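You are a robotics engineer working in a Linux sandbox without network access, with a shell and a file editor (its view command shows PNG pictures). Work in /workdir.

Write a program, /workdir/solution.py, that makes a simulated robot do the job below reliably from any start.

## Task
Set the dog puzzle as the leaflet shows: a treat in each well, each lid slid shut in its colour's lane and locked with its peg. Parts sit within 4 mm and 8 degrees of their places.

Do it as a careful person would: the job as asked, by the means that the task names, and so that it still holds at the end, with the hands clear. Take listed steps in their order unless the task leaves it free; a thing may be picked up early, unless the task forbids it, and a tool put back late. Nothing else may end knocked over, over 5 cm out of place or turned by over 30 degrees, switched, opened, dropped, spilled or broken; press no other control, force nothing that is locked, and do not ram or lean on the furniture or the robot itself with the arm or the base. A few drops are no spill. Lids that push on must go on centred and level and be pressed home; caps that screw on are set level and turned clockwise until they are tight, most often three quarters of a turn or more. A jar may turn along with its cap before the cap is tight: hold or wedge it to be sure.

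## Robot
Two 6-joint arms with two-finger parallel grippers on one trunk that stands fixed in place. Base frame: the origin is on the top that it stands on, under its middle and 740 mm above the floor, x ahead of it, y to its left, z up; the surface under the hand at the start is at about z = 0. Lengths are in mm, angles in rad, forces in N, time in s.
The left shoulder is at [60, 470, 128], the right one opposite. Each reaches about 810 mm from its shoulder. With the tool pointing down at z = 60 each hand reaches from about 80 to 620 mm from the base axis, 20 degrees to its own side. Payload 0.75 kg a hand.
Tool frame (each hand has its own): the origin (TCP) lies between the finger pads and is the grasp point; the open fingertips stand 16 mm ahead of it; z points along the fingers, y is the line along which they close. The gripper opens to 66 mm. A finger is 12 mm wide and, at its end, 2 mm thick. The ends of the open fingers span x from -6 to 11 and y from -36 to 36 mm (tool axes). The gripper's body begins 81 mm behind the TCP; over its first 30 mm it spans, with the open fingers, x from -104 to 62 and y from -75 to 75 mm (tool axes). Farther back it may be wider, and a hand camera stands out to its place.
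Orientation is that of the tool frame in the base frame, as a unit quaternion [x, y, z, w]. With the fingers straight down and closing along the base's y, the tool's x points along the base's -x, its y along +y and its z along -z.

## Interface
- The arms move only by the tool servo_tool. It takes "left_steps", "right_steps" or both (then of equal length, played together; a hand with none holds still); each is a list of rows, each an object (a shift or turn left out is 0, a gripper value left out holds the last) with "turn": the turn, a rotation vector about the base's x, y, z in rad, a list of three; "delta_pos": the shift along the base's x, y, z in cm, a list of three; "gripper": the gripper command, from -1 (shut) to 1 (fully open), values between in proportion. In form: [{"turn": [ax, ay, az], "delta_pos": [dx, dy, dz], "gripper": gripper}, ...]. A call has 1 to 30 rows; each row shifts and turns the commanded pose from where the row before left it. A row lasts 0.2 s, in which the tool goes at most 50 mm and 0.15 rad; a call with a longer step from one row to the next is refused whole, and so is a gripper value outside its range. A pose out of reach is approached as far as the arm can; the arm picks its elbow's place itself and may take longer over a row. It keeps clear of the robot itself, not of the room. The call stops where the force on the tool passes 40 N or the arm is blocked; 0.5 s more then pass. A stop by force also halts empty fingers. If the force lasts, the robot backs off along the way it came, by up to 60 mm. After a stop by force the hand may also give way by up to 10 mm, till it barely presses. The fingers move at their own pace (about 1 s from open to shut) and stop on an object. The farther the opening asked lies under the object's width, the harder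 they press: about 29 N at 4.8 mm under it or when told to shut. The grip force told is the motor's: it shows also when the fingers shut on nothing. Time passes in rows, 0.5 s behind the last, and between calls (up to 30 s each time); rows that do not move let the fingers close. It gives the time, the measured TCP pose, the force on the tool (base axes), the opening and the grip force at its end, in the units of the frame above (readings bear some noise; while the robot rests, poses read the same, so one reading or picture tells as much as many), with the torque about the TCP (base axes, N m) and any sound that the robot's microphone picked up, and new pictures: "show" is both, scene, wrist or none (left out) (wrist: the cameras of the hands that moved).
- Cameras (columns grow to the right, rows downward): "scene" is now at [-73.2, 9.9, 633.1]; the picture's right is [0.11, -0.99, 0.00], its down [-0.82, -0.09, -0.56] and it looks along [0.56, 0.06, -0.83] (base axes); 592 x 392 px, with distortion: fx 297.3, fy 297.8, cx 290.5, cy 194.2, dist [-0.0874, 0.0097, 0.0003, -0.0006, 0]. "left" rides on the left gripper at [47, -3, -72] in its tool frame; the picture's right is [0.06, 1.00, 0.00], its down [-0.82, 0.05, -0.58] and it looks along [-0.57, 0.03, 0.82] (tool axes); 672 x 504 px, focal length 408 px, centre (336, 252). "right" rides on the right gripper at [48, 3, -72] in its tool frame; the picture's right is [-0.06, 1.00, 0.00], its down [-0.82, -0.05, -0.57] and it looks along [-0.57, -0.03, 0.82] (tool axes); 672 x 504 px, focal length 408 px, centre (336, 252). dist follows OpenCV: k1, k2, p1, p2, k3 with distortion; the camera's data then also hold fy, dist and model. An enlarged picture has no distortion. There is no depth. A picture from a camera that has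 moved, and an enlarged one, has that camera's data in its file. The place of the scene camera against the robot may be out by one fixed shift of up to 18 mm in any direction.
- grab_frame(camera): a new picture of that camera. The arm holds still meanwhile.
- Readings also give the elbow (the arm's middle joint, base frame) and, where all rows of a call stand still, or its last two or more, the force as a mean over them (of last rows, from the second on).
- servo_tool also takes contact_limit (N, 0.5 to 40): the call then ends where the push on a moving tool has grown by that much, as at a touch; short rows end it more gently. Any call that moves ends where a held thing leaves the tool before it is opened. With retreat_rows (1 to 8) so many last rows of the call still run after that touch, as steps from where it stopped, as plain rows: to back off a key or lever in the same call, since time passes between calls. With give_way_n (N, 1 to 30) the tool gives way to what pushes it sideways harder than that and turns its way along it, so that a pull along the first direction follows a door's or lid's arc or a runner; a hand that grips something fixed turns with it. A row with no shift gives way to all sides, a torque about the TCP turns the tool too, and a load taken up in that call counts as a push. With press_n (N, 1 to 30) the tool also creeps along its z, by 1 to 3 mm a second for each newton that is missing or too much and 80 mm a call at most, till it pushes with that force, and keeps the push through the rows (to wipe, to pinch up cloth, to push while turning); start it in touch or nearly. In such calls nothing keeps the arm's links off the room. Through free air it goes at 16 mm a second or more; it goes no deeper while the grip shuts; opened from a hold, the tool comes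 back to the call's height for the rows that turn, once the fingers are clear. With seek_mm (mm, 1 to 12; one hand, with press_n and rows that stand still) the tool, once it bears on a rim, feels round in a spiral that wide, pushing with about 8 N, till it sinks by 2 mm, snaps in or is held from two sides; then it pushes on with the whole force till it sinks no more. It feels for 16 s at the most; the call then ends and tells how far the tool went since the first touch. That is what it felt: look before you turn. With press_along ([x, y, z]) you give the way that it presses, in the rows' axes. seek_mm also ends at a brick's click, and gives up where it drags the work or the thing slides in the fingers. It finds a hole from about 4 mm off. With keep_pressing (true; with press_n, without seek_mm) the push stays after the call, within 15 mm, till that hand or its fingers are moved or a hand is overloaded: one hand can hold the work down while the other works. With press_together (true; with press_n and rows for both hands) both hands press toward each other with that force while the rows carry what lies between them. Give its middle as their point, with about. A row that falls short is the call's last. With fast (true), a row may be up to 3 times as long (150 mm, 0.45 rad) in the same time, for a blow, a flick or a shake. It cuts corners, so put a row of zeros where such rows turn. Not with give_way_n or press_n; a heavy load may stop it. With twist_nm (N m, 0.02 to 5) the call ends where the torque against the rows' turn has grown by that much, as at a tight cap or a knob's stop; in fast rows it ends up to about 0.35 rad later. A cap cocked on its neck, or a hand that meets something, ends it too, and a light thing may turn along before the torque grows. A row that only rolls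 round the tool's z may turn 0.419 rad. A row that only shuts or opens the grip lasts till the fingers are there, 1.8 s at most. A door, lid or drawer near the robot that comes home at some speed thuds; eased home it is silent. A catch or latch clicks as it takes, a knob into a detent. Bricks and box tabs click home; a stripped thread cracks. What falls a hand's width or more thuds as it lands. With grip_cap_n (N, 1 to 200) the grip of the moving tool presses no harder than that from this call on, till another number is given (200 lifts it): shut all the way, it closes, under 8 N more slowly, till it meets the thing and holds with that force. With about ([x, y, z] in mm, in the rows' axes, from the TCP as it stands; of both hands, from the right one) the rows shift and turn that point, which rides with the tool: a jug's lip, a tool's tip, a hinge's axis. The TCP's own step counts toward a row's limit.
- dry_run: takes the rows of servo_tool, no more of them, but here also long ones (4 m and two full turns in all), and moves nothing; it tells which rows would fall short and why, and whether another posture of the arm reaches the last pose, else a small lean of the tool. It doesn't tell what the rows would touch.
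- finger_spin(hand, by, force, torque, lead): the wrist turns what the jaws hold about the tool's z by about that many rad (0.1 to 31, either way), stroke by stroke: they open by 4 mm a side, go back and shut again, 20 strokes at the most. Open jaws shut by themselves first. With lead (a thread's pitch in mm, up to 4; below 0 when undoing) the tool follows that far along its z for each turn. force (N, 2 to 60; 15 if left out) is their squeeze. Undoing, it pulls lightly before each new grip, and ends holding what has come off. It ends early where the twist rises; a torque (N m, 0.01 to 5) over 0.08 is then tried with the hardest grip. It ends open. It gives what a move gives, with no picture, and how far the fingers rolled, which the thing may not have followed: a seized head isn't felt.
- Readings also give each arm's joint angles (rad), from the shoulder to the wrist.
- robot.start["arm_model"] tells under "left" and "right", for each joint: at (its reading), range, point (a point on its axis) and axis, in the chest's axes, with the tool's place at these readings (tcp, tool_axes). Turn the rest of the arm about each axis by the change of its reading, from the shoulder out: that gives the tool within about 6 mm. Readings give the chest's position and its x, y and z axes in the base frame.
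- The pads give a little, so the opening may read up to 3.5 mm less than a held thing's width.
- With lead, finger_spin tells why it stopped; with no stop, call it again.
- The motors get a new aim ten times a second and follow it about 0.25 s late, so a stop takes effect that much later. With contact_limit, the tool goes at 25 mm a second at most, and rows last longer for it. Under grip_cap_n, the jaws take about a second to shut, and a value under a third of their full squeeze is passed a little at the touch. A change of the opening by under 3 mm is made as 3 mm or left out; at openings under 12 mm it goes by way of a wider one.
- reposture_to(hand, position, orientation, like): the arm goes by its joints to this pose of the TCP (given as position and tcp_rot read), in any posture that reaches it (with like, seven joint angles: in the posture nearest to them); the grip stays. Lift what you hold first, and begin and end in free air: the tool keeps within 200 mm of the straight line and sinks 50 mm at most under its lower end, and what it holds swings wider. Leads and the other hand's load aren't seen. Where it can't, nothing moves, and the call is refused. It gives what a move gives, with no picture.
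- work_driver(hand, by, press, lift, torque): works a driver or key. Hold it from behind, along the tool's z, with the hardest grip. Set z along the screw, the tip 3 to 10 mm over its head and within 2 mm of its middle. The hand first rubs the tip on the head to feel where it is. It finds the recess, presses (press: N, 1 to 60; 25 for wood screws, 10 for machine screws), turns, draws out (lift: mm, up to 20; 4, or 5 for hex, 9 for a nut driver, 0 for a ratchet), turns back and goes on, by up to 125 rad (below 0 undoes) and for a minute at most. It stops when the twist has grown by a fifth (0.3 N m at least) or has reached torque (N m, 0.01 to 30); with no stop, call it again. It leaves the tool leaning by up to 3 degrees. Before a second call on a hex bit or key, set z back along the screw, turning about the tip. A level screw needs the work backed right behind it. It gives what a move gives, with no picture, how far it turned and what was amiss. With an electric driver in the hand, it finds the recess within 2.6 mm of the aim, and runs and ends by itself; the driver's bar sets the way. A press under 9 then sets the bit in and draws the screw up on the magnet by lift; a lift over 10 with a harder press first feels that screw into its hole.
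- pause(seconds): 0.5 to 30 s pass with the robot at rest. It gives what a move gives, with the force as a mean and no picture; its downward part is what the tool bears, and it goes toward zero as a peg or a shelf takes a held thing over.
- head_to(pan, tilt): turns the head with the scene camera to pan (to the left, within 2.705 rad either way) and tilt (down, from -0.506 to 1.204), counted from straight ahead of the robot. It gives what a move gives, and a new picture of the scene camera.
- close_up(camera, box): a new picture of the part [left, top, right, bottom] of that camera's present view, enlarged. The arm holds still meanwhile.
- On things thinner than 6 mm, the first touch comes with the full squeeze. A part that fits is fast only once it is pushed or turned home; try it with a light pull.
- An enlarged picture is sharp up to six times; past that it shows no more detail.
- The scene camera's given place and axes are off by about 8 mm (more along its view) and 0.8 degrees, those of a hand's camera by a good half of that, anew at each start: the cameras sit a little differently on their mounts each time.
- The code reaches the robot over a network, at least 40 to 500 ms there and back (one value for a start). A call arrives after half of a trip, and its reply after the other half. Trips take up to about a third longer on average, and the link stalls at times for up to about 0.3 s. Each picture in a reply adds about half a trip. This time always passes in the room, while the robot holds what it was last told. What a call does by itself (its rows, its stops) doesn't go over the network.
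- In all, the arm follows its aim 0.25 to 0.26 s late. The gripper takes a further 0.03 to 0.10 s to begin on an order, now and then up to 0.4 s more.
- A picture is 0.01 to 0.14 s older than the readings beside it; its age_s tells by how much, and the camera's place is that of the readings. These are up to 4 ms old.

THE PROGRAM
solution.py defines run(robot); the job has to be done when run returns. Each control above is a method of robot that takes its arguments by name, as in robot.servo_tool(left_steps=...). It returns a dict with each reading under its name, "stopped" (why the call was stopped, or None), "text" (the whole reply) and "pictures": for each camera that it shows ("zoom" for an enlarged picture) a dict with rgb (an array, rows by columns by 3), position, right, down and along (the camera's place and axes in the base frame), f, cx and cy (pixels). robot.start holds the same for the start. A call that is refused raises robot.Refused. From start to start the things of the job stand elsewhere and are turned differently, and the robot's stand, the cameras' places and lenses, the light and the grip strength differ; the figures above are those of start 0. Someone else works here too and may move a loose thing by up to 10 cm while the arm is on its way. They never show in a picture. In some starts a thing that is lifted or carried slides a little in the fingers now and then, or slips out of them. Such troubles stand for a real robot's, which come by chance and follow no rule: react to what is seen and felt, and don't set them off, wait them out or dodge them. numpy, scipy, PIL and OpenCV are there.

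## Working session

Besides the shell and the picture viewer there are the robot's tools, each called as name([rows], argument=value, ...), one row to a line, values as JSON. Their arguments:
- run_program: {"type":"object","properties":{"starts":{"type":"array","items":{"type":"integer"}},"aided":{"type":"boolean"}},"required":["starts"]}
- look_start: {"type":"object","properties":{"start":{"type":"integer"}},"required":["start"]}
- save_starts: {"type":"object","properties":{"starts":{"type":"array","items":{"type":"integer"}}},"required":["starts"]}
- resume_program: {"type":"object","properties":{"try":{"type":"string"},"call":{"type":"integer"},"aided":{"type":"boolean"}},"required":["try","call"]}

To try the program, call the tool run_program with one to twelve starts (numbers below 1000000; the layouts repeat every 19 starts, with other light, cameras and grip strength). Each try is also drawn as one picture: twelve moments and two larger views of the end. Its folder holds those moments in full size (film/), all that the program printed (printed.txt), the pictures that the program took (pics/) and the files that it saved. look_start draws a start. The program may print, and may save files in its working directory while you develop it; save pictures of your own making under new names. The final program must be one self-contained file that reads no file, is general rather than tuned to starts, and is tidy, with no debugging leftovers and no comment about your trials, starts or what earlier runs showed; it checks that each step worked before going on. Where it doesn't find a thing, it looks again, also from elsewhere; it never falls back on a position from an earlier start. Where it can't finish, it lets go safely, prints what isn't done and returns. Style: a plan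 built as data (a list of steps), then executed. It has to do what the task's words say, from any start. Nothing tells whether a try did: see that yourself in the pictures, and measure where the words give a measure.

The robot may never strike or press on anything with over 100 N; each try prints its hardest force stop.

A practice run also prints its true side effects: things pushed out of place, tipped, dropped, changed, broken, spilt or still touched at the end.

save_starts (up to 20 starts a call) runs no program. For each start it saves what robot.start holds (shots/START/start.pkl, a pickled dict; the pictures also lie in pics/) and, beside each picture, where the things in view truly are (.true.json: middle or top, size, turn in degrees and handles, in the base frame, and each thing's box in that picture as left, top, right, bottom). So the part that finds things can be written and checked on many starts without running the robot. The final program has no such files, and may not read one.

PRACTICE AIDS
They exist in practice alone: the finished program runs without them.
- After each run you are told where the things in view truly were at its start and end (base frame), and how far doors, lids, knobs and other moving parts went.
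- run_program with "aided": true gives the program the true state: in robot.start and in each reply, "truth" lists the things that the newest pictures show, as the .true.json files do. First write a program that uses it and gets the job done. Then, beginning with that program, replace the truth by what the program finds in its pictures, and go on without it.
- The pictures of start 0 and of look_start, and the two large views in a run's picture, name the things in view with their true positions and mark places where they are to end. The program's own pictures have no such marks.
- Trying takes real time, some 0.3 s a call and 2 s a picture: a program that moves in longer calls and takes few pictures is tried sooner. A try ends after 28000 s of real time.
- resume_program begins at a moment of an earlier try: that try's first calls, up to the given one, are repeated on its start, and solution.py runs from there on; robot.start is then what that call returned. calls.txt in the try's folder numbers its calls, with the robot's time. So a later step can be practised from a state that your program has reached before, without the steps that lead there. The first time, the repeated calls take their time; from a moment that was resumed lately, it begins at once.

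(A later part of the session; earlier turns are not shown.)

```bash
cd /workdir; cat src/70_job.py
```

```text
# ---------------------------------------------------------------- the job

GRIP_FORCE = {"treat": 5.0, "lid": 200.0, "peg": 200.0}
TRIES = 14
DIRECT_COST = 6.0           # above this, standing a part aside and taking it anew is considered


@dataclass(eq=False)
class Step:
    """One line of the plan: a part is to end at a place in a lane, given in the board's frame."""
    text: str
    action: str
    shape: Shape
    lane: int
    y: float
    z: float
    release_z: float = DECK_Z       # where the fingers let it go
    aim_z: float = DECK_Z + 4.5     # where it is brought exactly over its place
    aim: float = 0.8                # and how exactly
    leeway_x: float = 3.0           # how far off it may end across the lane
    leeway_y: tuple = (-3.5, 3.5)   # and along it
    leeway_z: float = 4.0
    leeway_tilt: float = 6 * DEG

    @property
    def place(self):
        return shift(LANE_X[self.lane], self.y, self.z)

    def met_by(self, shape, seat):
        if shape is not self.shape or seat is None:
            return False
        x, y, z = seat[:3, 3] - self.place[:3, 3]
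        spin = wrap(heading(seat) * shape.symmetry) / shape.symmetry
        return (abs(x) < self.leeway_x and self.leeway_y[0] < y < self.leeway_y[1] and -8 < z < self.leeway_z
                and tilt(seat) < self.leeway_tilt and abs(spin) < 7.6 * DEG)


def make_plan():
    """The leaflet's order: all treats, then all lids, then all pegs."""
    plan = [Step(f"put a treat into the {name} lane's well", "set_part", TREAT, lane, WELL_Y, FLOOR_Z,
                 release_z=DECK_Z - 7, aim_z=DECK_Z - 7, aim=1.0, leeway_x=8.0, leeway_y=(-8.0, 8.0),
                 leeway_z=10.0, leeway_tilt=25 * DEG)
            for lane, name in COLOUR_NAMES.items()]
    for lane, name in COLOUR_NAMES.items():
        plan += [Step(f"lay the {name} lid into its lane", "set_part", LIDS[lane], lane, LID_LAID_Y, DECK_Z,
                      aim_z=RAIL_Z + 4, leeway_y=(-25.0, 75.0)),
                 Step(f"slide the {name} lid shut", "slide_lid", LIDS[lane], lane, LID_SHUT_Y, DECK_Z)]
    return plan + [Step(f"lock the {name} lid with its peg", "set_part", PEGS[lane], lane, HOLE_Y, FLOOR_Z,
                        release_z=FLOOR_Z + 1) for lane, name in COLOUR_NAMES.items()]


def nearest_equal(shape, pose):
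    """Of the motions that leave a part looking the same, the one nearest to a pose."""
    spins = turn(2, np.linspace(0, 2 * np.pi, 720 if shape.symmetry == YAWS else shape.symmetry, endpoint=False))
    spins = np.concatenate([end @ spins for end in shape.ends])
    return spins[np.einsum("nij,ij->n", spins[:, :3, :3], pose[:3, :3]).argmax()]


class Job(World):
    """Carries out the steps of a plan."""

    def __init__(self, robot, plan):
        super().__init__(robot)
        self.plan = plan

    def prepare(self):
        self.park()
        for arm in self.arms:
            for yaw in (0.5, -0.5, 1.0):
                if arm.find_fingers():
                    break
                self.travel(arm, arm.home @ turn(2, yaw))
        for _ in range(4):
            try:
                self.calibrate_arms()
                return self.find_parts(tumbled=False)
            except Setback as setback:
                print(f"Starting the measurements again: {setback}.")
                for arm in self.arms:
                    arm.errors = np.zeros(18)
                self.head_error = np.eye(4)
        raise Setback("the arms could not be measured against the board")

    def done(self, step):
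        return any(step.met_by(part.shape, part.seat) for part in self.parts)

    def ready(self, step):
        """Whether a step is open and the steps before it in its lane are done."""
        earlier = self.plan[:self.plan.index(step)]
        return not self.done(step) and all(self.done(other) for other in earlier if other.lane == step.lane)

    def settle(self, part):
        """Counts a part that was just seen as set if it is where a step wants it; tells whether it is."""
        seat = inverse(self.board) @ self.pose_of(part)
        if part.shape.kind == "lid":
            flat = shift(LANE_X[part.shape.colour], seat[1, 3], DECK_Z)
            under_lips = 0 < seat[1, 3] < WALL_Y and norm((seat - flat)[:3, 3]) < 8 and tilt(seat) < 20 * DEG
            seat = flat if under_lips else seat
        if any(step.met_by(part.shape, seat) for step in self.plan):
            part.pose, part.seat = None, seat
        return part.seat is not None

    def execute(self):
        """Always takes the first step that is ready, and ends with a look at all that was set."""
        tries, reviewed = dict.fromkeys(self.plan, 0), False
        while True:
            step = next((step for step in self.plan if self.ready(step) and tries[step] < TRIES), None)
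            if step:
                tries[step] += 1
                self.attempt(step.text, getattr(self, step.action), step)
            elif reviewed:
                return
            reviewed = not step
            if not step or (tries[step] % 5 == 0 and not self.done(step)):
                self.review()

    def attempt(self, text, action, *arguments):
        try:
            action(*arguments)
        except Setback as setback:
            print(f"While trying to {text}: {setback}.")
            for arm in self.arms:
                arm.mishaps.append(arm.goal)
            self.recover()

    def recover(self):
        """Lifts the hands clear and looks over the table afresh; notes a lost load and lets go of one that is caught."""
        for failed in range(3):
            try:
                if load := self.load():
                    load.arm.grip(0)
                    if load.arm.opening < load.shape.width - 7:
                        load.arm, load.place = None, load.arm.pose[:3, 3]
                    elif failed and self.pose_in_hand(load)[2, 3] < LIP_Z:
                        self.let_go(load, self.pose_in_hand(load))
                for arm in self.arms:
                    below = transform(arm.pose, PAD)[2] - (45 if load and load.arm is arm else 5)
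                    arm.rise(CLEAR_Z - below)
                self.find_board()
                if not self.load():
                    self.find_parts(tumbled=True)
                return
            except Setback as setback:
                print(f"While looking again: {setback}.")

    def review(self):
        """Checks that the lids and pegs that were set are still in their places."""
        self.empty_hands()
        for part in sorted(self.parts, key=lambda part: (part.shape.kind, part.shape.colour)):
            if part.seat is not None and part.shape is not TREAT and not self.load():
                self.attempt(f"check the {part.shape}", self.check, part)

    def check(self, part):
        self.inspect(part)
        return self.settle(part)

    def empty_hands(self):
        for _ in range(3):
            if part := self.load():
                self.attempt(f"put the {part.shape} down", self.stand_aside, part)

    # choosing

    def allowed(self, arm, tool, lift, margin):
        """Near its own body, the robot has the last word on what it can reach, with a margin toward that body."""
        toward = min((body * [1, 1, 0] - tool[:3, 3] * [1, 1, 0] for body in (np.zeros(3), arm.kinematics.shoulder)), key=norm)
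        if norm(toward) > 230:
            return True
        self.park(but=arm)
        beyond = shift(*margin * (unit(toward) - 2.5 * Z)) @ tool
        return arm.reaches(self.route(arm, shift(z=lift) @ tool) + [arm.joints_for(beyond)])

    def release_pose(self, step):
        return self.board @ shift(LANE_X[step.lane], step.y, step.release_z)

    def care_cost(self, arm, tools):
        """Setting a part into the board takes an upright hand, a good view of the board and one of the part's side."""
        end_on = np.exp(-(np.arccos(-(tools[..., :3, :3] @ unit(PAD - arm.eye[:3, 3]))[..., 2]) / (17 * DEG)) ** 2)
        return 6 * lean_of(tools) ** 2 + 1.5 * end_on + blindness(arm, shift(z=15) @ tools, self.board)

    def seat_costs(self, step, solids):
        """By arm, the cost of setting a step's part with each hold."""
        shape, pose = step.shape, self.release_pose(step)
        return {arm: by_heading(hold_costs(arm, shape, pose, solids, 6)
                                + self.care_cost(arm, pose @ holds(GRIP_HEIGHT[shape.kind])))[::YAWS // shape.symmetry].min(0)
                for arm in self.arms}

    def stages(self, part, step, giver):
        """Bare places that suit both the giving arm and the one that is to set the part."""
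        solids = self.solids(but=part)
        seats = self.seat_costs(step, solids)
        taker = min(self.arms, key=lambda arm: seats[arm].min())
        spots = grid(np.arange(100, 521, 30), np.arange(-420, 421, 30), [0.0])
        gaps = np.min([(spots @ faces[:, :3].T - faces[:, 3])[:, :16:2].max(1) for faces in solids], 0)
        if self.dish is not None:
            gaps = np.minimum(gaps, norm(spots[:, :2] - self.dish) - 95)
        costs = sum((norm(spots[:, :2] - arm.kinematics.shoulder[:2]) - 400) ** 2 / 100 for arm in (giver, taker))
        costs += 0.3 * norm(spots - self.release_pose(step)[:3, 3]) - 4 * np.minimum(gaps, 75)
        room = norm(part.shape.corners[:, :2]).max() + 12
        chosen = []
        for spot in spots[gaps > room][np.argsort(costs[gaps > room])]:
            if len(chosen) < 10 and all(norm(spot - other) > 45 for other in chosen):
                chosen.append(spot)
        stages = []
        for spot in chosen:
            tables = {arm: by_heading(hold_costs(arm, part.shape, shift(*spot), solids, 14)) for arm in self.arms}
            onward = np.min([tables[arm] + seats[arm] + grip_costs(part.shape) for arm in self.arms], (0, 2, 3))
            stages.append(Stage(shift(*spot), tables, onward + 2))
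        return stages

    def plan_pick(self, part, step):
        """The best way to take a loose part to its seat or to a place where it can be taken anew."""
        solids, shape, upright = self.solids(but=part), part.shape, tilt(part.pose) < 45 * DEG
        options, picks, leeway = holds(GRIP_HEIGHT[shape.kind]), [], 2.0 * min(part.troubles, 2)
        for arm in self.arms:
            for end in shape.ends[:1 if upright else 2]:
                costs = hold_costs(arm, shape, part.pose @ end, solids, 14, leeway)
                costs += (grip_costs(shape) if upright else 0) + 0.8 * (norm(arm.lack(arm.home)) < 45)
                picks.append((costs, arm, end))

        def grasps(onward):
            totals = [(costs + onward[arm], arm, end) for costs, arm, end in picks]
            best = [Grasp(costs.flat[index], arm, end, options.reshape(-1, 4, 4)[index])
                    for costs, arm, end in totals for index in np.argsort(costs, axis=None)[:40]]
            return sorted((grasp for grasp in best if np.isfinite(grasp.cost)), key=lambda grasp: grasp.cost)

        onward = self.seat_costs(step, solids)
        if not any(grasp.cost < DIRECT_COST + 1 for grasp in grasps(onward)):
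            for stage in self.stages(part, step, min(picks, key=lambda pick: pick[0].min())[1]):
                onward = {arm: np.minimum(onward[arm], (stage.holds[arm] + stage.onward[:, None, None]).min(0))
                          for arm in self.arms}
        for grasp in grasps(onward):
            if self.allowed(grasp.arm, part.pose @ grasp.end @ grasp.hold, lift_over(part.pose), 6 - leeway * 1.5):
                part.pose = part.pose @ grasp.end
                return grasp.arm, grasp.hold
        part.troubles += 1
        raise Setback(f"no hand can take the {shape} where it lies")

    def choose_part(self, step):
        """The part for a step; of the treats, the handiest loose one."""
        parts = [part for part in self.parts if part.shape is step.shape and part.seat is None]
        if not parts:
            raise Setback(f"no {step.shape} is left")
        part = min(parts, key=lambda part: 300 * part.troubles + (
            2000 * part.searches if part.pose is None else norm(part.pose[:3, 3] - self.board[:3, 3])))
        if part.pose is None:
            self.search(part)
        return part

    # handling

    def set_part(self, step):
        part = self.load()
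        if part and part.shape is not step.shape:
            return self.stand_aside(part)
        if not part:
            part = self.choose_part(step)
            if self.floor(transform(part.pose, part.shape.middle)) > 0 and self.check(part):
                return
            self.pick(part, step)
        goals = self.release_pose(step) @ turn(2, np.arange(step.shape.symmetry) * 2 * np.pi / step.shape.symmetry)
        costs = self.costs_as_held(part, goals) + self.care_cost(part.arm, goals @ part.hold)
        if costs.min() < DIRECT_COST or costs.min() < self.best_stage(part, step)[0]:
            self.insert(part, step, inverse(self.board) @ goals[costs.argmin()])
        else:
            self.stand_aside(part)

    def costs_as_held(self, part, goals):
        return work_cost(part.arm, goals @ part.hold, lift_over(goals[0]), part.arm.opening + 7, self.solids(but=part), 2.0)

    def best_stage(self, part, step):
        """The cost and pose of the best place to stand the held part on its way to a step's seat."""
        options = [(np.inf, None)]
        for stage in self.stages(part, step, part.arm):
            poses = stage.pose @ turn(2, np.arange(YAWS) * 2 * np.pi / YAWS)
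            options += zip(self.costs_as_held(part, poses) + np.minimum(stage.onward, 99), poses)
        return min(options, key=first)

    def watch_loose(self, arm, part, within):
        """Refits a part that is about to be taken; one that turns out to be set must not be pulled out."""
        self.watch_part(arm, part, within)
        if self.settle(part):
            raise Setback(f"the {part.shape} is in the board already")

    def pick(self, part, step):
        arm, hold = self.plan_pick(part, step)
        for _ in range(4):
            hover, middle = shift(z=lift_over(part.pose)) @ part.pose @ hold, transform(part.pose, part.shape.middle)
            ahead = transform(inverse(hover @ arm.eye), middle)
            looker = self.aim_at(middle, 200) if ahead[1] < -0.5 * ahead[2] else None
            if not looker:
                self.travel(arm, hover, WIDE_OPEN)
            self.watch_loose(looker or arm, part, 45 if part.shape is TREAT else 130)
            hoverer, (arm, hold) = arm, self.plan_pick(part, step)
            change = difference(shift(z=lift_over(part.pose)) @ part.pose @ hold, hover)
            if looker or (arm is hoverer and norm(change[:3]) < 25 * DEG and norm(change[3:]) < 30):
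                break
        width, grasp = grip_width(part.shape, hold), part.pose @ hold
        above = transform(part.pose, part.shape.corners)[:, 2].max() + 14 - transform(grasp, PAD)[2]
        self.travel(arm, shift(z=lift_over(part.pose)) @ grasp, WIDE_OPEN)
        arm.glide(shift(z=above) @ grasp, within=(3.0, 5.0), opening=width + 14)
        before = part.pose
        self.watch_loose(arm, part, 25)
        part.pose = part.pose @ nearest_equal(part.shape, inverse(part.pose) @ before)
        change = difference(part.pose @ shift(*part.shape.middle), before @ shift(*part.shape.middle))
        if norm(change[:3]) > 25 * DEG or norm(change[3:]) > 16:
            raise Setback(f"the {part.shape} lies differently now")
        grasp = part.pose @ hold
        arm.glide(shift(z=above - 4) @ grasp, within=(2.0, 6.0))
        arm.glide(grasp, stride=10.0, within=(1.0, 2.0))
        if arm.lack(grasp)[2] < -4.5:
            raise Setback(f"the fingers do not get down round the {part.shape}")
        arm.grip(0, GRIP_FORCE[part.shape.kind])
        if not part.shape.width - 6 < arm.opening < width + 3:
            arm.grip(width + 14)
            raise Setback(f"the fingers did not close on the {part.shape}")
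        hold = inverse(part.pose) @ arm.pose
        part.hold = hold @ shift(y=transform(inverse(hold), GRIP_HEIGHT[part.shape.kind] * Z)[1])
        lift, part.arm, part.pose = lift_over(part.pose), arm, None
        arm.rise(lift)
        self.watch_load(part, arm.look())

    def let_go(self, part, pose):
        arm = part.arm
        part.arm, part.pose = None, pose
        arm.grip(arm.opening + 7)
        arm.rise(25)
        arm.rise(25, WIDE_OPEN)

    def insert(self, part, step, seat):
        """Lowers the held part into the board, looking at both on the way, and lets it go there."""
        arm, high = part.arm, step.release_z + lift_over(seat)

        def tool_at(height):
            return self.board @ shift(z=height - step.release_z) @ seat @ part.hold

        def lower(height, **options):
            fingertips = transform(part.hold, finger_section(0, 1, 0))[:, 2].min()
            return arm.glide(tool_at(max(height, DECK_Z + 0.5 - fingertips)), inverse(part.hold)[:3, 3], **options)

        def watch():
            view = arm.look()
            self.watch_load(part, view)
            self.watch_board(arm, view, seat[:3, 3])
            if np.isinf(self.costs_as_held(part, self.board @ seat[None])[0]):
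                raise Setback(f"the {part.shape} cannot be set the way it is held now")

        self.travel(arm, tool_at(high))
        watch()
        lower(high - 5, within=(6.0, 12.0))
        entered = max(step.aim_z - 14.5, step.release_z)
        for _ in range(3):
            lower(LIP_Z + 6, within=(1.5, 3.0))
            watch()
            lower(step.aim_z, stride=8.0, within=(step.aim, 2.0))
            if lower(entered, stride=4.0, within=(np.inf, 1.5)) < 4.5:
                break
            arm.rise(LIP_Z + 16 - self.pose_in_hand(part)[2, 3])
        else:
            raise Setback(f"the {part.shape} does not go in")
        if entered > step.release_z:
            left = (self.pose_in_hand(part) - self.board @ seat)[2, 3]
            arm.glide(shift(z=-left) @ arm.pose, stride=8.0, within=(np.inf, 1.5))
        self.let_go(part, self.board @ shift(z=step.z - step.release_z) @ seat)
        self.watch_part(arm, part, 30)
        if not self.settle(part):
            raise Setback(f"the {part.shape} does not sit right")

    def stand_aside(self, part):
        """Stands the held part on the table, where a hand can take it in a way that suits its seat."""
        steps = [step for step in self.plan if step.shape is part.shape]
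        arm, (cost, pose) = part.arm, self.best_stage(part, min(steps, key=self.done))
        if np.isinf(cost):
            pose = self.pose_in_hand(part)
            self.lay_down(part, shift(z=-transform(pose, part.shape.corners)[:, 2].min()) @ pose)
            raise Setback(f"there is no room to stand the {part.shape} up")
        self.travel(arm, shift(z=lift_over(pose)) @ pose @ part.hold)
        self.watch_load(part, arm.look())
        arm.glide(shift(z=10) @ pose @ part.hold, inverse(part.hold)[:3, 3], within=(4.0, 4.0))
        self.lay_down(part, pose)

    def lay_down(self, part, pose):
        """Lowers the held part until it rests, at a pose on the table or before, and leaves it there."""
        arm = part.arm
        arm.glide(shift(z=-2) @ pose @ part.hold, inverse(part.hold)[:3, 3], stride=6.0, within=(np.inf, 2.0))
        self.let_go(part, pose)
        arm.rise(CLEAR_Z + 5 - transform(arm.pose, PAD)[2])

    def slide_lid(self, step):
        """Pushes the lid home by its knob, between open fingers, so that it stays flat in its lane."""
        self.empty_hands()
        lid = next(part for part in self.parts if part.shape is step.shape)
        opening, options = 2 * KNOB_RADIUS + 14, []
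        cages = holds(22.0)[np.abs(holds(22.0)[..., 1, 1]) > 0.85]
        pushes = cages @ shift(y=np.sign(cages[:, 1, 1]) * 7)

        def in_lane(y):
            return self.board @ shift(LANE_X[step.lane], y, DECK_Z)

        for arm in self.arms:
            costs = sum(work_cost(arm, in_lane(y) @ pushes, 30, opening, self.solids(but=lid))
                        for y in (lid.seat[1, 3] - 7, LID_SHUT_Y + 3))
            turning = np.abs(arm.joints_for(in_lane(step.y) @ cages) - arm.joints_for(arm.pose)).max(-1)
            costs += 0.5 * turning + 8 * (1 - np.abs(cages[:, 1, 1]))
            costs += 2 * blindness(arm, shift(z=40) @ in_lane(step.y) @ cages, self.board)
            options.append((costs.min(), arm, costs.argmin()))
        cost, arm, index = min(options, key=first)
        if np.isinf(cost) or self.load():
            raise Setback("no hand can get behind its knob")
        self.travel(arm, shift(z=35) @ in_lane(lid.seat[1, 3]) @ cages[index], WIDE_OPEN)
        self.watch_part(arm, lid, 30)
        if not self.settle(lid):
            raise Setback("it does not lie in its lane")
        if self.done(step):
            return
        start = in_lane(lid.seat[1, 3]) @ cages[index]
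        arm.glide(shift(z=20) @ start, within=(3.0, 5.0), opening=opening)
        if arm.glide(start, stride=10.0, within=(2.0, 2.5)) > 6:
            raise Setback("the fingers do not get down round its knob")
        along = self.board[:3, 1]
        arm.glide(in_lane(LID_SHUT_Y - 8) @ pushes[index], way=along, stride=12.0, within=(2.0, 3.0))
        arm.glide(in_lane(LID_SHUT_Y + 1.5) @ pushes[index], way=along, stride=4.0, within=(np.inf, 2.0))
        lid.seat = shift(LANE_X[step.lane], transform(inverse(self.board), (arm.pose @ inverse(pushes[index]))[:3, 3])[1], DECK_Z)
        arm.grip(opening + 8)
        arm.rise(25)
        arm.rise(20, WIDE_OPEN)
        self.watch_part(arm, lid, 100)
        self.settle(lid)

    def finish(self):
        """Leaves the hands empty and clear."""
        self.empty_hands()
        self.park()


def run(robot):
    job = Job(robot, make_plan())
    for phase in ((job.prepare, job.execute), (job.finish,)):
        try:
            for action in phase:
                action()
        except (Setback, robot.Refused) as trouble:
            print(f"Giving up: {trouble}.")
    left = [step.text for step in job.plan if not job.done(step)]
    print("Not done: " + "; ".join(left) + "." if left else "The puzzle is set.")
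```

```bash
cd /workdir; cat src/10_geometry.py src/20_models.py
```

```text
# ---------------------------------------------------------------- geometry

X, Y, Z = np.eye(3)
DEG = np.pi / 180


def first(pair):
    return pair[0]


def shift(x=0.0, y=0.0, z=0.0):
    """The pose of a translation; arrays give a stack of poses."""
    offset = np.stack(np.broadcast_arrays(x, y, z), -1)
    pose = np.tile(np.eye(4), offset.shape[:-1] + (1, 1))
    pose[..., :3, 3] = offset
    return pose


def turn(axis, angle):
    """The pose of a rotation about axis 0, 1 or 2; an array gives a stack of poses."""
    pose = np.tile(np.eye(4), np.shape(angle) + (1, 1))
    i, j = (axis + 1) % 3, (axis + 2) % 3
    pose[..., i, i] = pose[..., j, j] = np.cos(angle)
    pose[..., j, i] = np.sin(angle)
    pose[..., i, j] = -np.sin(angle)
    return pose


def inverse(pose):
    return np.linalg.inv(pose)


def transform(pose, points):
    return np.asarray(points, float) @ np.swapaxes(pose[..., :3, :3], -1, -2) + (
        pose[:3, 3] if pose.ndim == 2 else pose[..., None, :3, 3])


def from_vector(vector):
    """The pose given by a rotation vector followed by a translation."""
    pose = shift(*vector[3:])
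    pose[:3, :3] = Rotation.from_rotvec(vector[:3]).as_matrix()
    return pose


def to_vector(pose):
    return np.r_[Rotation.from_matrix(pose[:3, :3]).as_rotvec(), pose[:3, 3]]


def about(point, motion):
    """The motion, with its rotation taken about a point instead of the origin."""
    return shift(*point) @ motion @ shift(*-np.asarray(point))


def difference(goal, pose):
    """Rotation vector and translation, in the outer axes, that lead from pose to goal."""
    return np.r_[Rotation.from_matrix(goal[:3, :3] @ pose[:3, :3].T).as_rotvec(), goal[:3, 3] - pose[:3, 3]]


def moved(pose, step):
    """The pose after a step of the kind that difference gives."""
    return about(pose[:3, 3], from_vector(step)) @ pose


def norm(vector):
    return np.linalg.norm(vector, axis=-1)


def unit(vector):
    return vector / np.maximum(norm(vector), 1e-9)[..., None]


def heading(pose):
    return np.arctan2(pose[1, 0] - pose[0, 1], pose[0, 0] + pose[1, 1])


def tilt(pose):
    return np.arccos(np.clip(pose[2, 2], -1, 1))


def wrap(angle):
    return (angle + np.pi) % (2 * np.pi) - np.pi


def levelled(pose, height=None):
    """The pose stood upright, and put at a height if one is given."""
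    x, y, z = pose[:3, 3]
    return shift(x, y, z if height is None else height) @ turn(2, heading(pose))


def grid(*axes):
    return np.stack(np.meshgrid(*axes, indexing="ij"), -1).reshape(-1, len(axes))


def tool_down(yaw, lean=0.0):
    """Fingers down, leaning about their closing line; at yaw 0 they lean toward +x."""
    return turn(2, yaw) @ turn(1, np.pi - lean)


class Kinematics:
    """A six-joint arm with a spherical wrist, dimensioned from the robot's own arm model."""

    def __init__(self, model, chest):
        folded, points, axes = np.eye(4), [], []
        for angle, point, axis in zip(model["at"], model["point"], model["axis"]):
            points.append(transform(folded, point))
            axes.append(folded[:3, :3] @ axis)
            folded = folded @ about(point, from_vector(np.r_[-angle * np.array(axis), 0, 0, 0]))
        used = [0, 1, 3, 4, 5, 6]
        signs = np.sign(np.sum(axes, 1))[used]
        self.limits = np.sort(np.array(model["range"])[used] * signs[:, None], 1)
        self.shoulder = points[1] + [0, 0, chest[2]]
        self.upper = (points[3] - points[1]) * [1, 0, 1]
        self.fore = points[5][2] - points[3][2]
        self.hand = transform(folded, model["tcp"])[2] - points[5][2]

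    def frames(self, joints):
        """The frame behind each joint, then the tool's."""
        q = np.moveaxis(np.asarray(joints), -1, 0)
        links = [shift(*self.shoulder) @ turn(2, q[0]), turn(1, q[1]), shift(*self.upper) @ turn(1, q[2]),
                 shift(z=self.fore) @ turn(2, q[3]), turn(1, q[4]), turn(2, q[5]), shift(z=self.hand)]
        for i in range(1, len(links)):
            links[i] = links[i - 1] @ links[i]
        return links

    def tool(self, joints):
        return self.frames(joints)[-1]

    def joints(self, tool):
        """Elbow-up joint angles of a tool pose; out of reach, the arm is stretched toward it."""
        x, y, z = np.moveaxis(self.wrist(tool), -1, 0)
        radius, upper = np.hypot(x, y), norm(self.upper)
        crank = np.arctan2(self.upper[0], self.upper[2])
        bend = np.arccos(np.clip((radius**2 + z**2 - upper**2 - self.fore**2) / (2 * upper * self.fore), -1, 1))
        waist, elbow = np.arctan2(y, x), bend + crank
        lift = np.arctan2(radius, z) - np.arctan2(self.fore * np.sin(bend), upper + self.fore * np.cos(bend)) - crank
        wrist = turn(1, -lift - elbow) @ turn(2, -waist) @ tool
        return np.stack([waist, lift, elbow, np.arctan2(wrist[..., 1, 2], wrist[..., 0, 2]),
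                         np.arccos(np.clip(wrist[..., 2, 2], -1, 1)),
                         np.arctan2(wrist[..., 2, 1], -wrist[..., 2, 0])], -1)

    def wrist(self, tool):
        """The way from shoulder to wrist."""
        return tool[..., :3, 3] - self.hand * tool[..., :3, 2] - self.shoulder


# ---------------------------------------------------------------- the things

OTHER, RED, BLUE, YELLOW, GREEN, BROWN, WOOD, DARK, GLARE = range(9)
COLOUR_NAMES = {RED: "red", BLUE: "blue", YELLOW: "yellow", GREEN: "green"}

# The board's frame lies under its middle: x runs across the lanes, y from the dots to the wells.
LANE_X = {RED: -112.5, BLUE: -37.5, YELLOW: 37.5, GREEN: 112.5}
BOARD_HALF = np.array([156.0, 92.0])
DECK_Z, RAIL_Z, LIP_Z = 30.2, 37.7, 42.0
LANE_HALF, GAP_HALF = 26.3, 20.1
DOT_Y, RAIL_Y, HOLE_Y, LIP_Y, WELL_Y, WALL_Y = -78.0, -74.0, -0.95, 21.9, 48.1, 80.0
DOT_RADIUS, WELL_RADIUS = 7.85, 18.95
FLOOR_Z = 10.0              # of the wells and the holes
LID_SHUT_Y, LID_LAID_Y = 50.0, -20.0


def ellipse(a, b, count=32):
    angles = np.arange(count) * 2 * np.pi / count
    return np.c_[a * np.cos(angles), b * np.sin(angles)]


def peg_section(colour, grow=0.0):
    """The outline of a peg as it stands in the board, grown by a margin."""
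    if colour == RED:
        return ellipse(12.05 + grow, 12.05 + grow)
    if colour == GREEN:
        return ellipse(15.5 + grow, 8.65 + grow)
    sides, across, start = (4, 11.0, np.pi / 4) if colour == BLUE else (6, 11.55, np.pi / 6)
    angles = start + np.arange(sides) * 2 * np.pi / sides
    return np.c_[np.cos(angles), np.sin(angles)] * (across + grow) / np.cos(np.pi / sides)


def plate_section(grow=0.0):
    x, y, cut = 25.0 + grow, 30.0 + grow, 3.9
    quarter = np.array([[x, y - cut], [x - cut, y]])
    return np.vstack([quarter * signs for signs in grid([1, -1], [1, -1])])


def prism(section, low, high, bevels):
    """The corners of an upright convex piece with bevelled lower and upper rims."""
    levels = [(low, -bevels[0]), (low + bevels[0], 0.0), (high - bevels[1], 0.0), (high, -bevels[1])]
    return np.vstack([np.pad(section(grow), ((0, 0), (0, 1)), constant_values=z) for z, grow in levels])


def disc(radius):
    return lambda grow: ellipse(radius + grow, radius + grow)


@dataclass(eq=False)
class Shape:
    """A part as a union of convex pieces; its frame lies in the middle of its underside."""
    kind: str
    colour: int
    pieces: list
    height: float
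    symmetry: int           # equal positions per full turn
    tumbles: list           # the turns that lay it on another side
    seats: np.ndarray       # where the board can hold it, in the board's frame

    @property
    def corners(self):
        return np.vstack(self.pieces)

    @property
    def middle(self):
        return np.array([0, 0, self.height / 2])

    @property
    def width(self):
        """Across its narrowest side, where the fingers take it."""
        return np.ptp(self.pieces[-1][:, :2], axis=0).min()

    @property
    def ends(self):
        """The motions that leave it looking the same, with either end up."""
        return [np.eye(4)] if self.kind == "lid" else [np.eye(4), about(self.middle, turn(0, np.pi))]

    def __str__(self):
        return f"{COLOUR_NAMES.get(self.colour, 'dog')} {self.kind}"

    def rests(self, tumbled):
        """Poses in which it can rest on a level top, with its middle over the origin."""
        turns = [turn(2, yaw) for yaw in np.arange(0, 360 / self.symmetry, 15) * DEG]
        if tumbled:
            turns += [turn(2, yaw) @ side for side in self.tumbles
                      for yaw in np.arange(0, 360 if self.kind == "lid" else 180, 15) * DEG]
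        poses = [pose @ shift(*-self.middle) for pose in turns]
        return [shift(z=-transform(pose, self.corners)[:, 2].min()) @ pose for pose in poses]


YAWS = 24                   # headings tried per full turn; a round part has that many equal positions
PLATE_HEIGHT, KNOB_RADIUS = 6.6, 10.8
ON_SIDE = [turn(1, 90 * DEG)]
TREAT = Shape("treat", BROWN, [prism(disc(12.8), 0, 16, (2.0, 1.8))], 16.0, YAWS, ON_SIDE,
              np.array([shift(x, WELL_Y, FLOOR_Z) @ shift(*aside)
                        for x in LANE_X.values() for aside in [(0, 0), *ellipse(3.0, 3.0, 6)]]))
LIDS = {colour: Shape("lid", colour, [prism(plate_section, 0, PLATE_HEIGHT, (0.8, 0.9)),
                                      prism(disc(KNOB_RADIUS), PLATE_HEIGHT, 31, (0.0, 2.0))], 31.0, 2,
                      [turn(1, 121 * DEG), turn(0, 129 * DEG), turn(1, 180 * DEG)],
                      shift(x, np.arange(LID_SHUT_Y, -45, -5), DECK_Z))
        for colour, x in LANE_X.items()}
PEGS = {colour: Shape("peg", colour, [prism(lambda grow, c=colour: peg_section(c, grow), 0, 52, (1.8, 1.8))],
                      52.0, symmetry, [turn(0, 90 * DEG)] if colour == GREEN else ON_SIDE,
                      shift(LANE_X[colour], HOLE_Y, np.arange(FLOOR_Z, DECK_Z, 5)))
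        for colour, symmetry in {RED: YAWS, BLUE: 4, YELLOW: 6, GREEN: 2}.items()}

# The leaflet's frame lies under its middle: x runs along it, y to its back.
LEAFLET = np.array([[x, y, z] for x in (-210, 210) for y, z in ((-92, 0), (55, 265), (96, 0))], float)

HOLE, RIM, RAIL, DOT = range(4)


class BoardModel:
    """Points along the board's edges, and the boxes that can hide them."""

    def __init__(self):
        self.samples, boxes = [], [[[-BOARD_HALF[0], WALL_Y, DECK_Z], [*BOARD_HALF, LIP_Z]]]
        for colour, x in LANE_X.items():
            self.ring(peg_section(colour, 0.42) + [x, HOLE_Y], DECK_Z, HOLE, 3.0)
            self.ring(ellipse(WELL_RADIUS, WELL_RADIUS) + [x, WELL_Y], DECK_Z, HOLE, 4.0)
            self.ring(ellipse(DOT_RADIUS, DOT_RADIUS, 16) + [x, DOT_Y], DECK_Z, DOT + colour - RED, 3.0)
            self.line([x - GAP_HALF, WALL_Y, LIP_Z], [x + GAP_HALF, WALL_Y, LIP_Z], RAIL)
        lanes, (right, back) = np.array(list(LANE_X.values())), BOARD_HALF
        for half, low, high, front, rear in ((LANE_HALF, DECK_Z, RAIL_Z, RAIL_Y, LIP_Y),
                                             (GAP_HALF, RAIL_Z, LIP_Z, LIP_Y, WALL_Y)):
            for a, b in zip(np.r_[-right, lanes + half], np.r_[lanes - half, right]):
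                self.line([a, rear, high], [a, front, high], RIM if a == -right else RAIL)
                self.line([a, front, high], [b, front, high], RAIL)
                self.line([b, front, high], [b, rear, high], RIM if b == right else RAIL)
                boxes.append([[a, front, low], [b, WALL_Y, high]])
        self.line([right, back, LIP_Z], [-right, back, LIP_Z], RIM)
        self.line([6 - right, -back - 0.2, DECK_Z], [right - 6, -back - 0.2, DECK_Z], RIM)
        self.points, self.tangents, self.kinds = (np.concatenate(column) for column in zip(*self.samples))
        self.boxes = np.array(boxes)

    def line(self, start, end, kind, spacing=6.0):
        run = np.subtract(end, start)
        count = max(1, round(norm(run) / spacing))
        self.samples.append((start + (np.arange(count)[:, None] + 0.5) / count * run,
                             np.tile(unit(run), (count, 1)), np.full(count, kind)))

    def ring(self, outline, z, kind, spacing):
        for start, end in zip(outline, np.roll(outline, -1, 0)):
            self.line(np.r_[start, z], np.r_[end, z], kind, spacing)

    def hides(self, points, pose):
        """Which points of the board's frame it hides from a camera in whose frame it lies at pose."""
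        rays = inverse(pose)[:3, 3] - points
        rays[np.abs(rays) < 1e-6] = 1e-6
        enter = (self.boxes[None, :, 0] + 0.05 - points[:, None]) / rays[:, None]
        leave = (self.boxes[None, :, 1] - 0.05 - points[:, None]) / rays[:, None]
        boxed = np.maximum(enter, leave).min(2) > np.maximum(np.minimum(enter, leave).max(2), 0)
        exits = (points + rays * (DECK_Z - points[:, 2:]) / rays[:, 2:])[:, :2]
        through_well = norm(exits[:, None] - grid(list(LANE_X.values()), [WELL_Y])).min(1) < WELL_RADIUS
        return boxed.any(1) | ((points[:, 2] < DECK_Z - 1.5) & (np.abs(exits) < BOARD_HALF).all(1) & ~through_well)

    def outline(self, view, pose):
        """The edge points that a camera sees when the board lies at pose in its frame."""
        seen = ~self.hides(self.points, pose)
        return self.points[seen], self.tangents[seen], self.kinds[seen]


BOARD = BoardModel()
BOARD_CORNERS = grid(*zip([*-BOARD_HALF, 0], [*BOARD_HALF, LIP_Z]))
```

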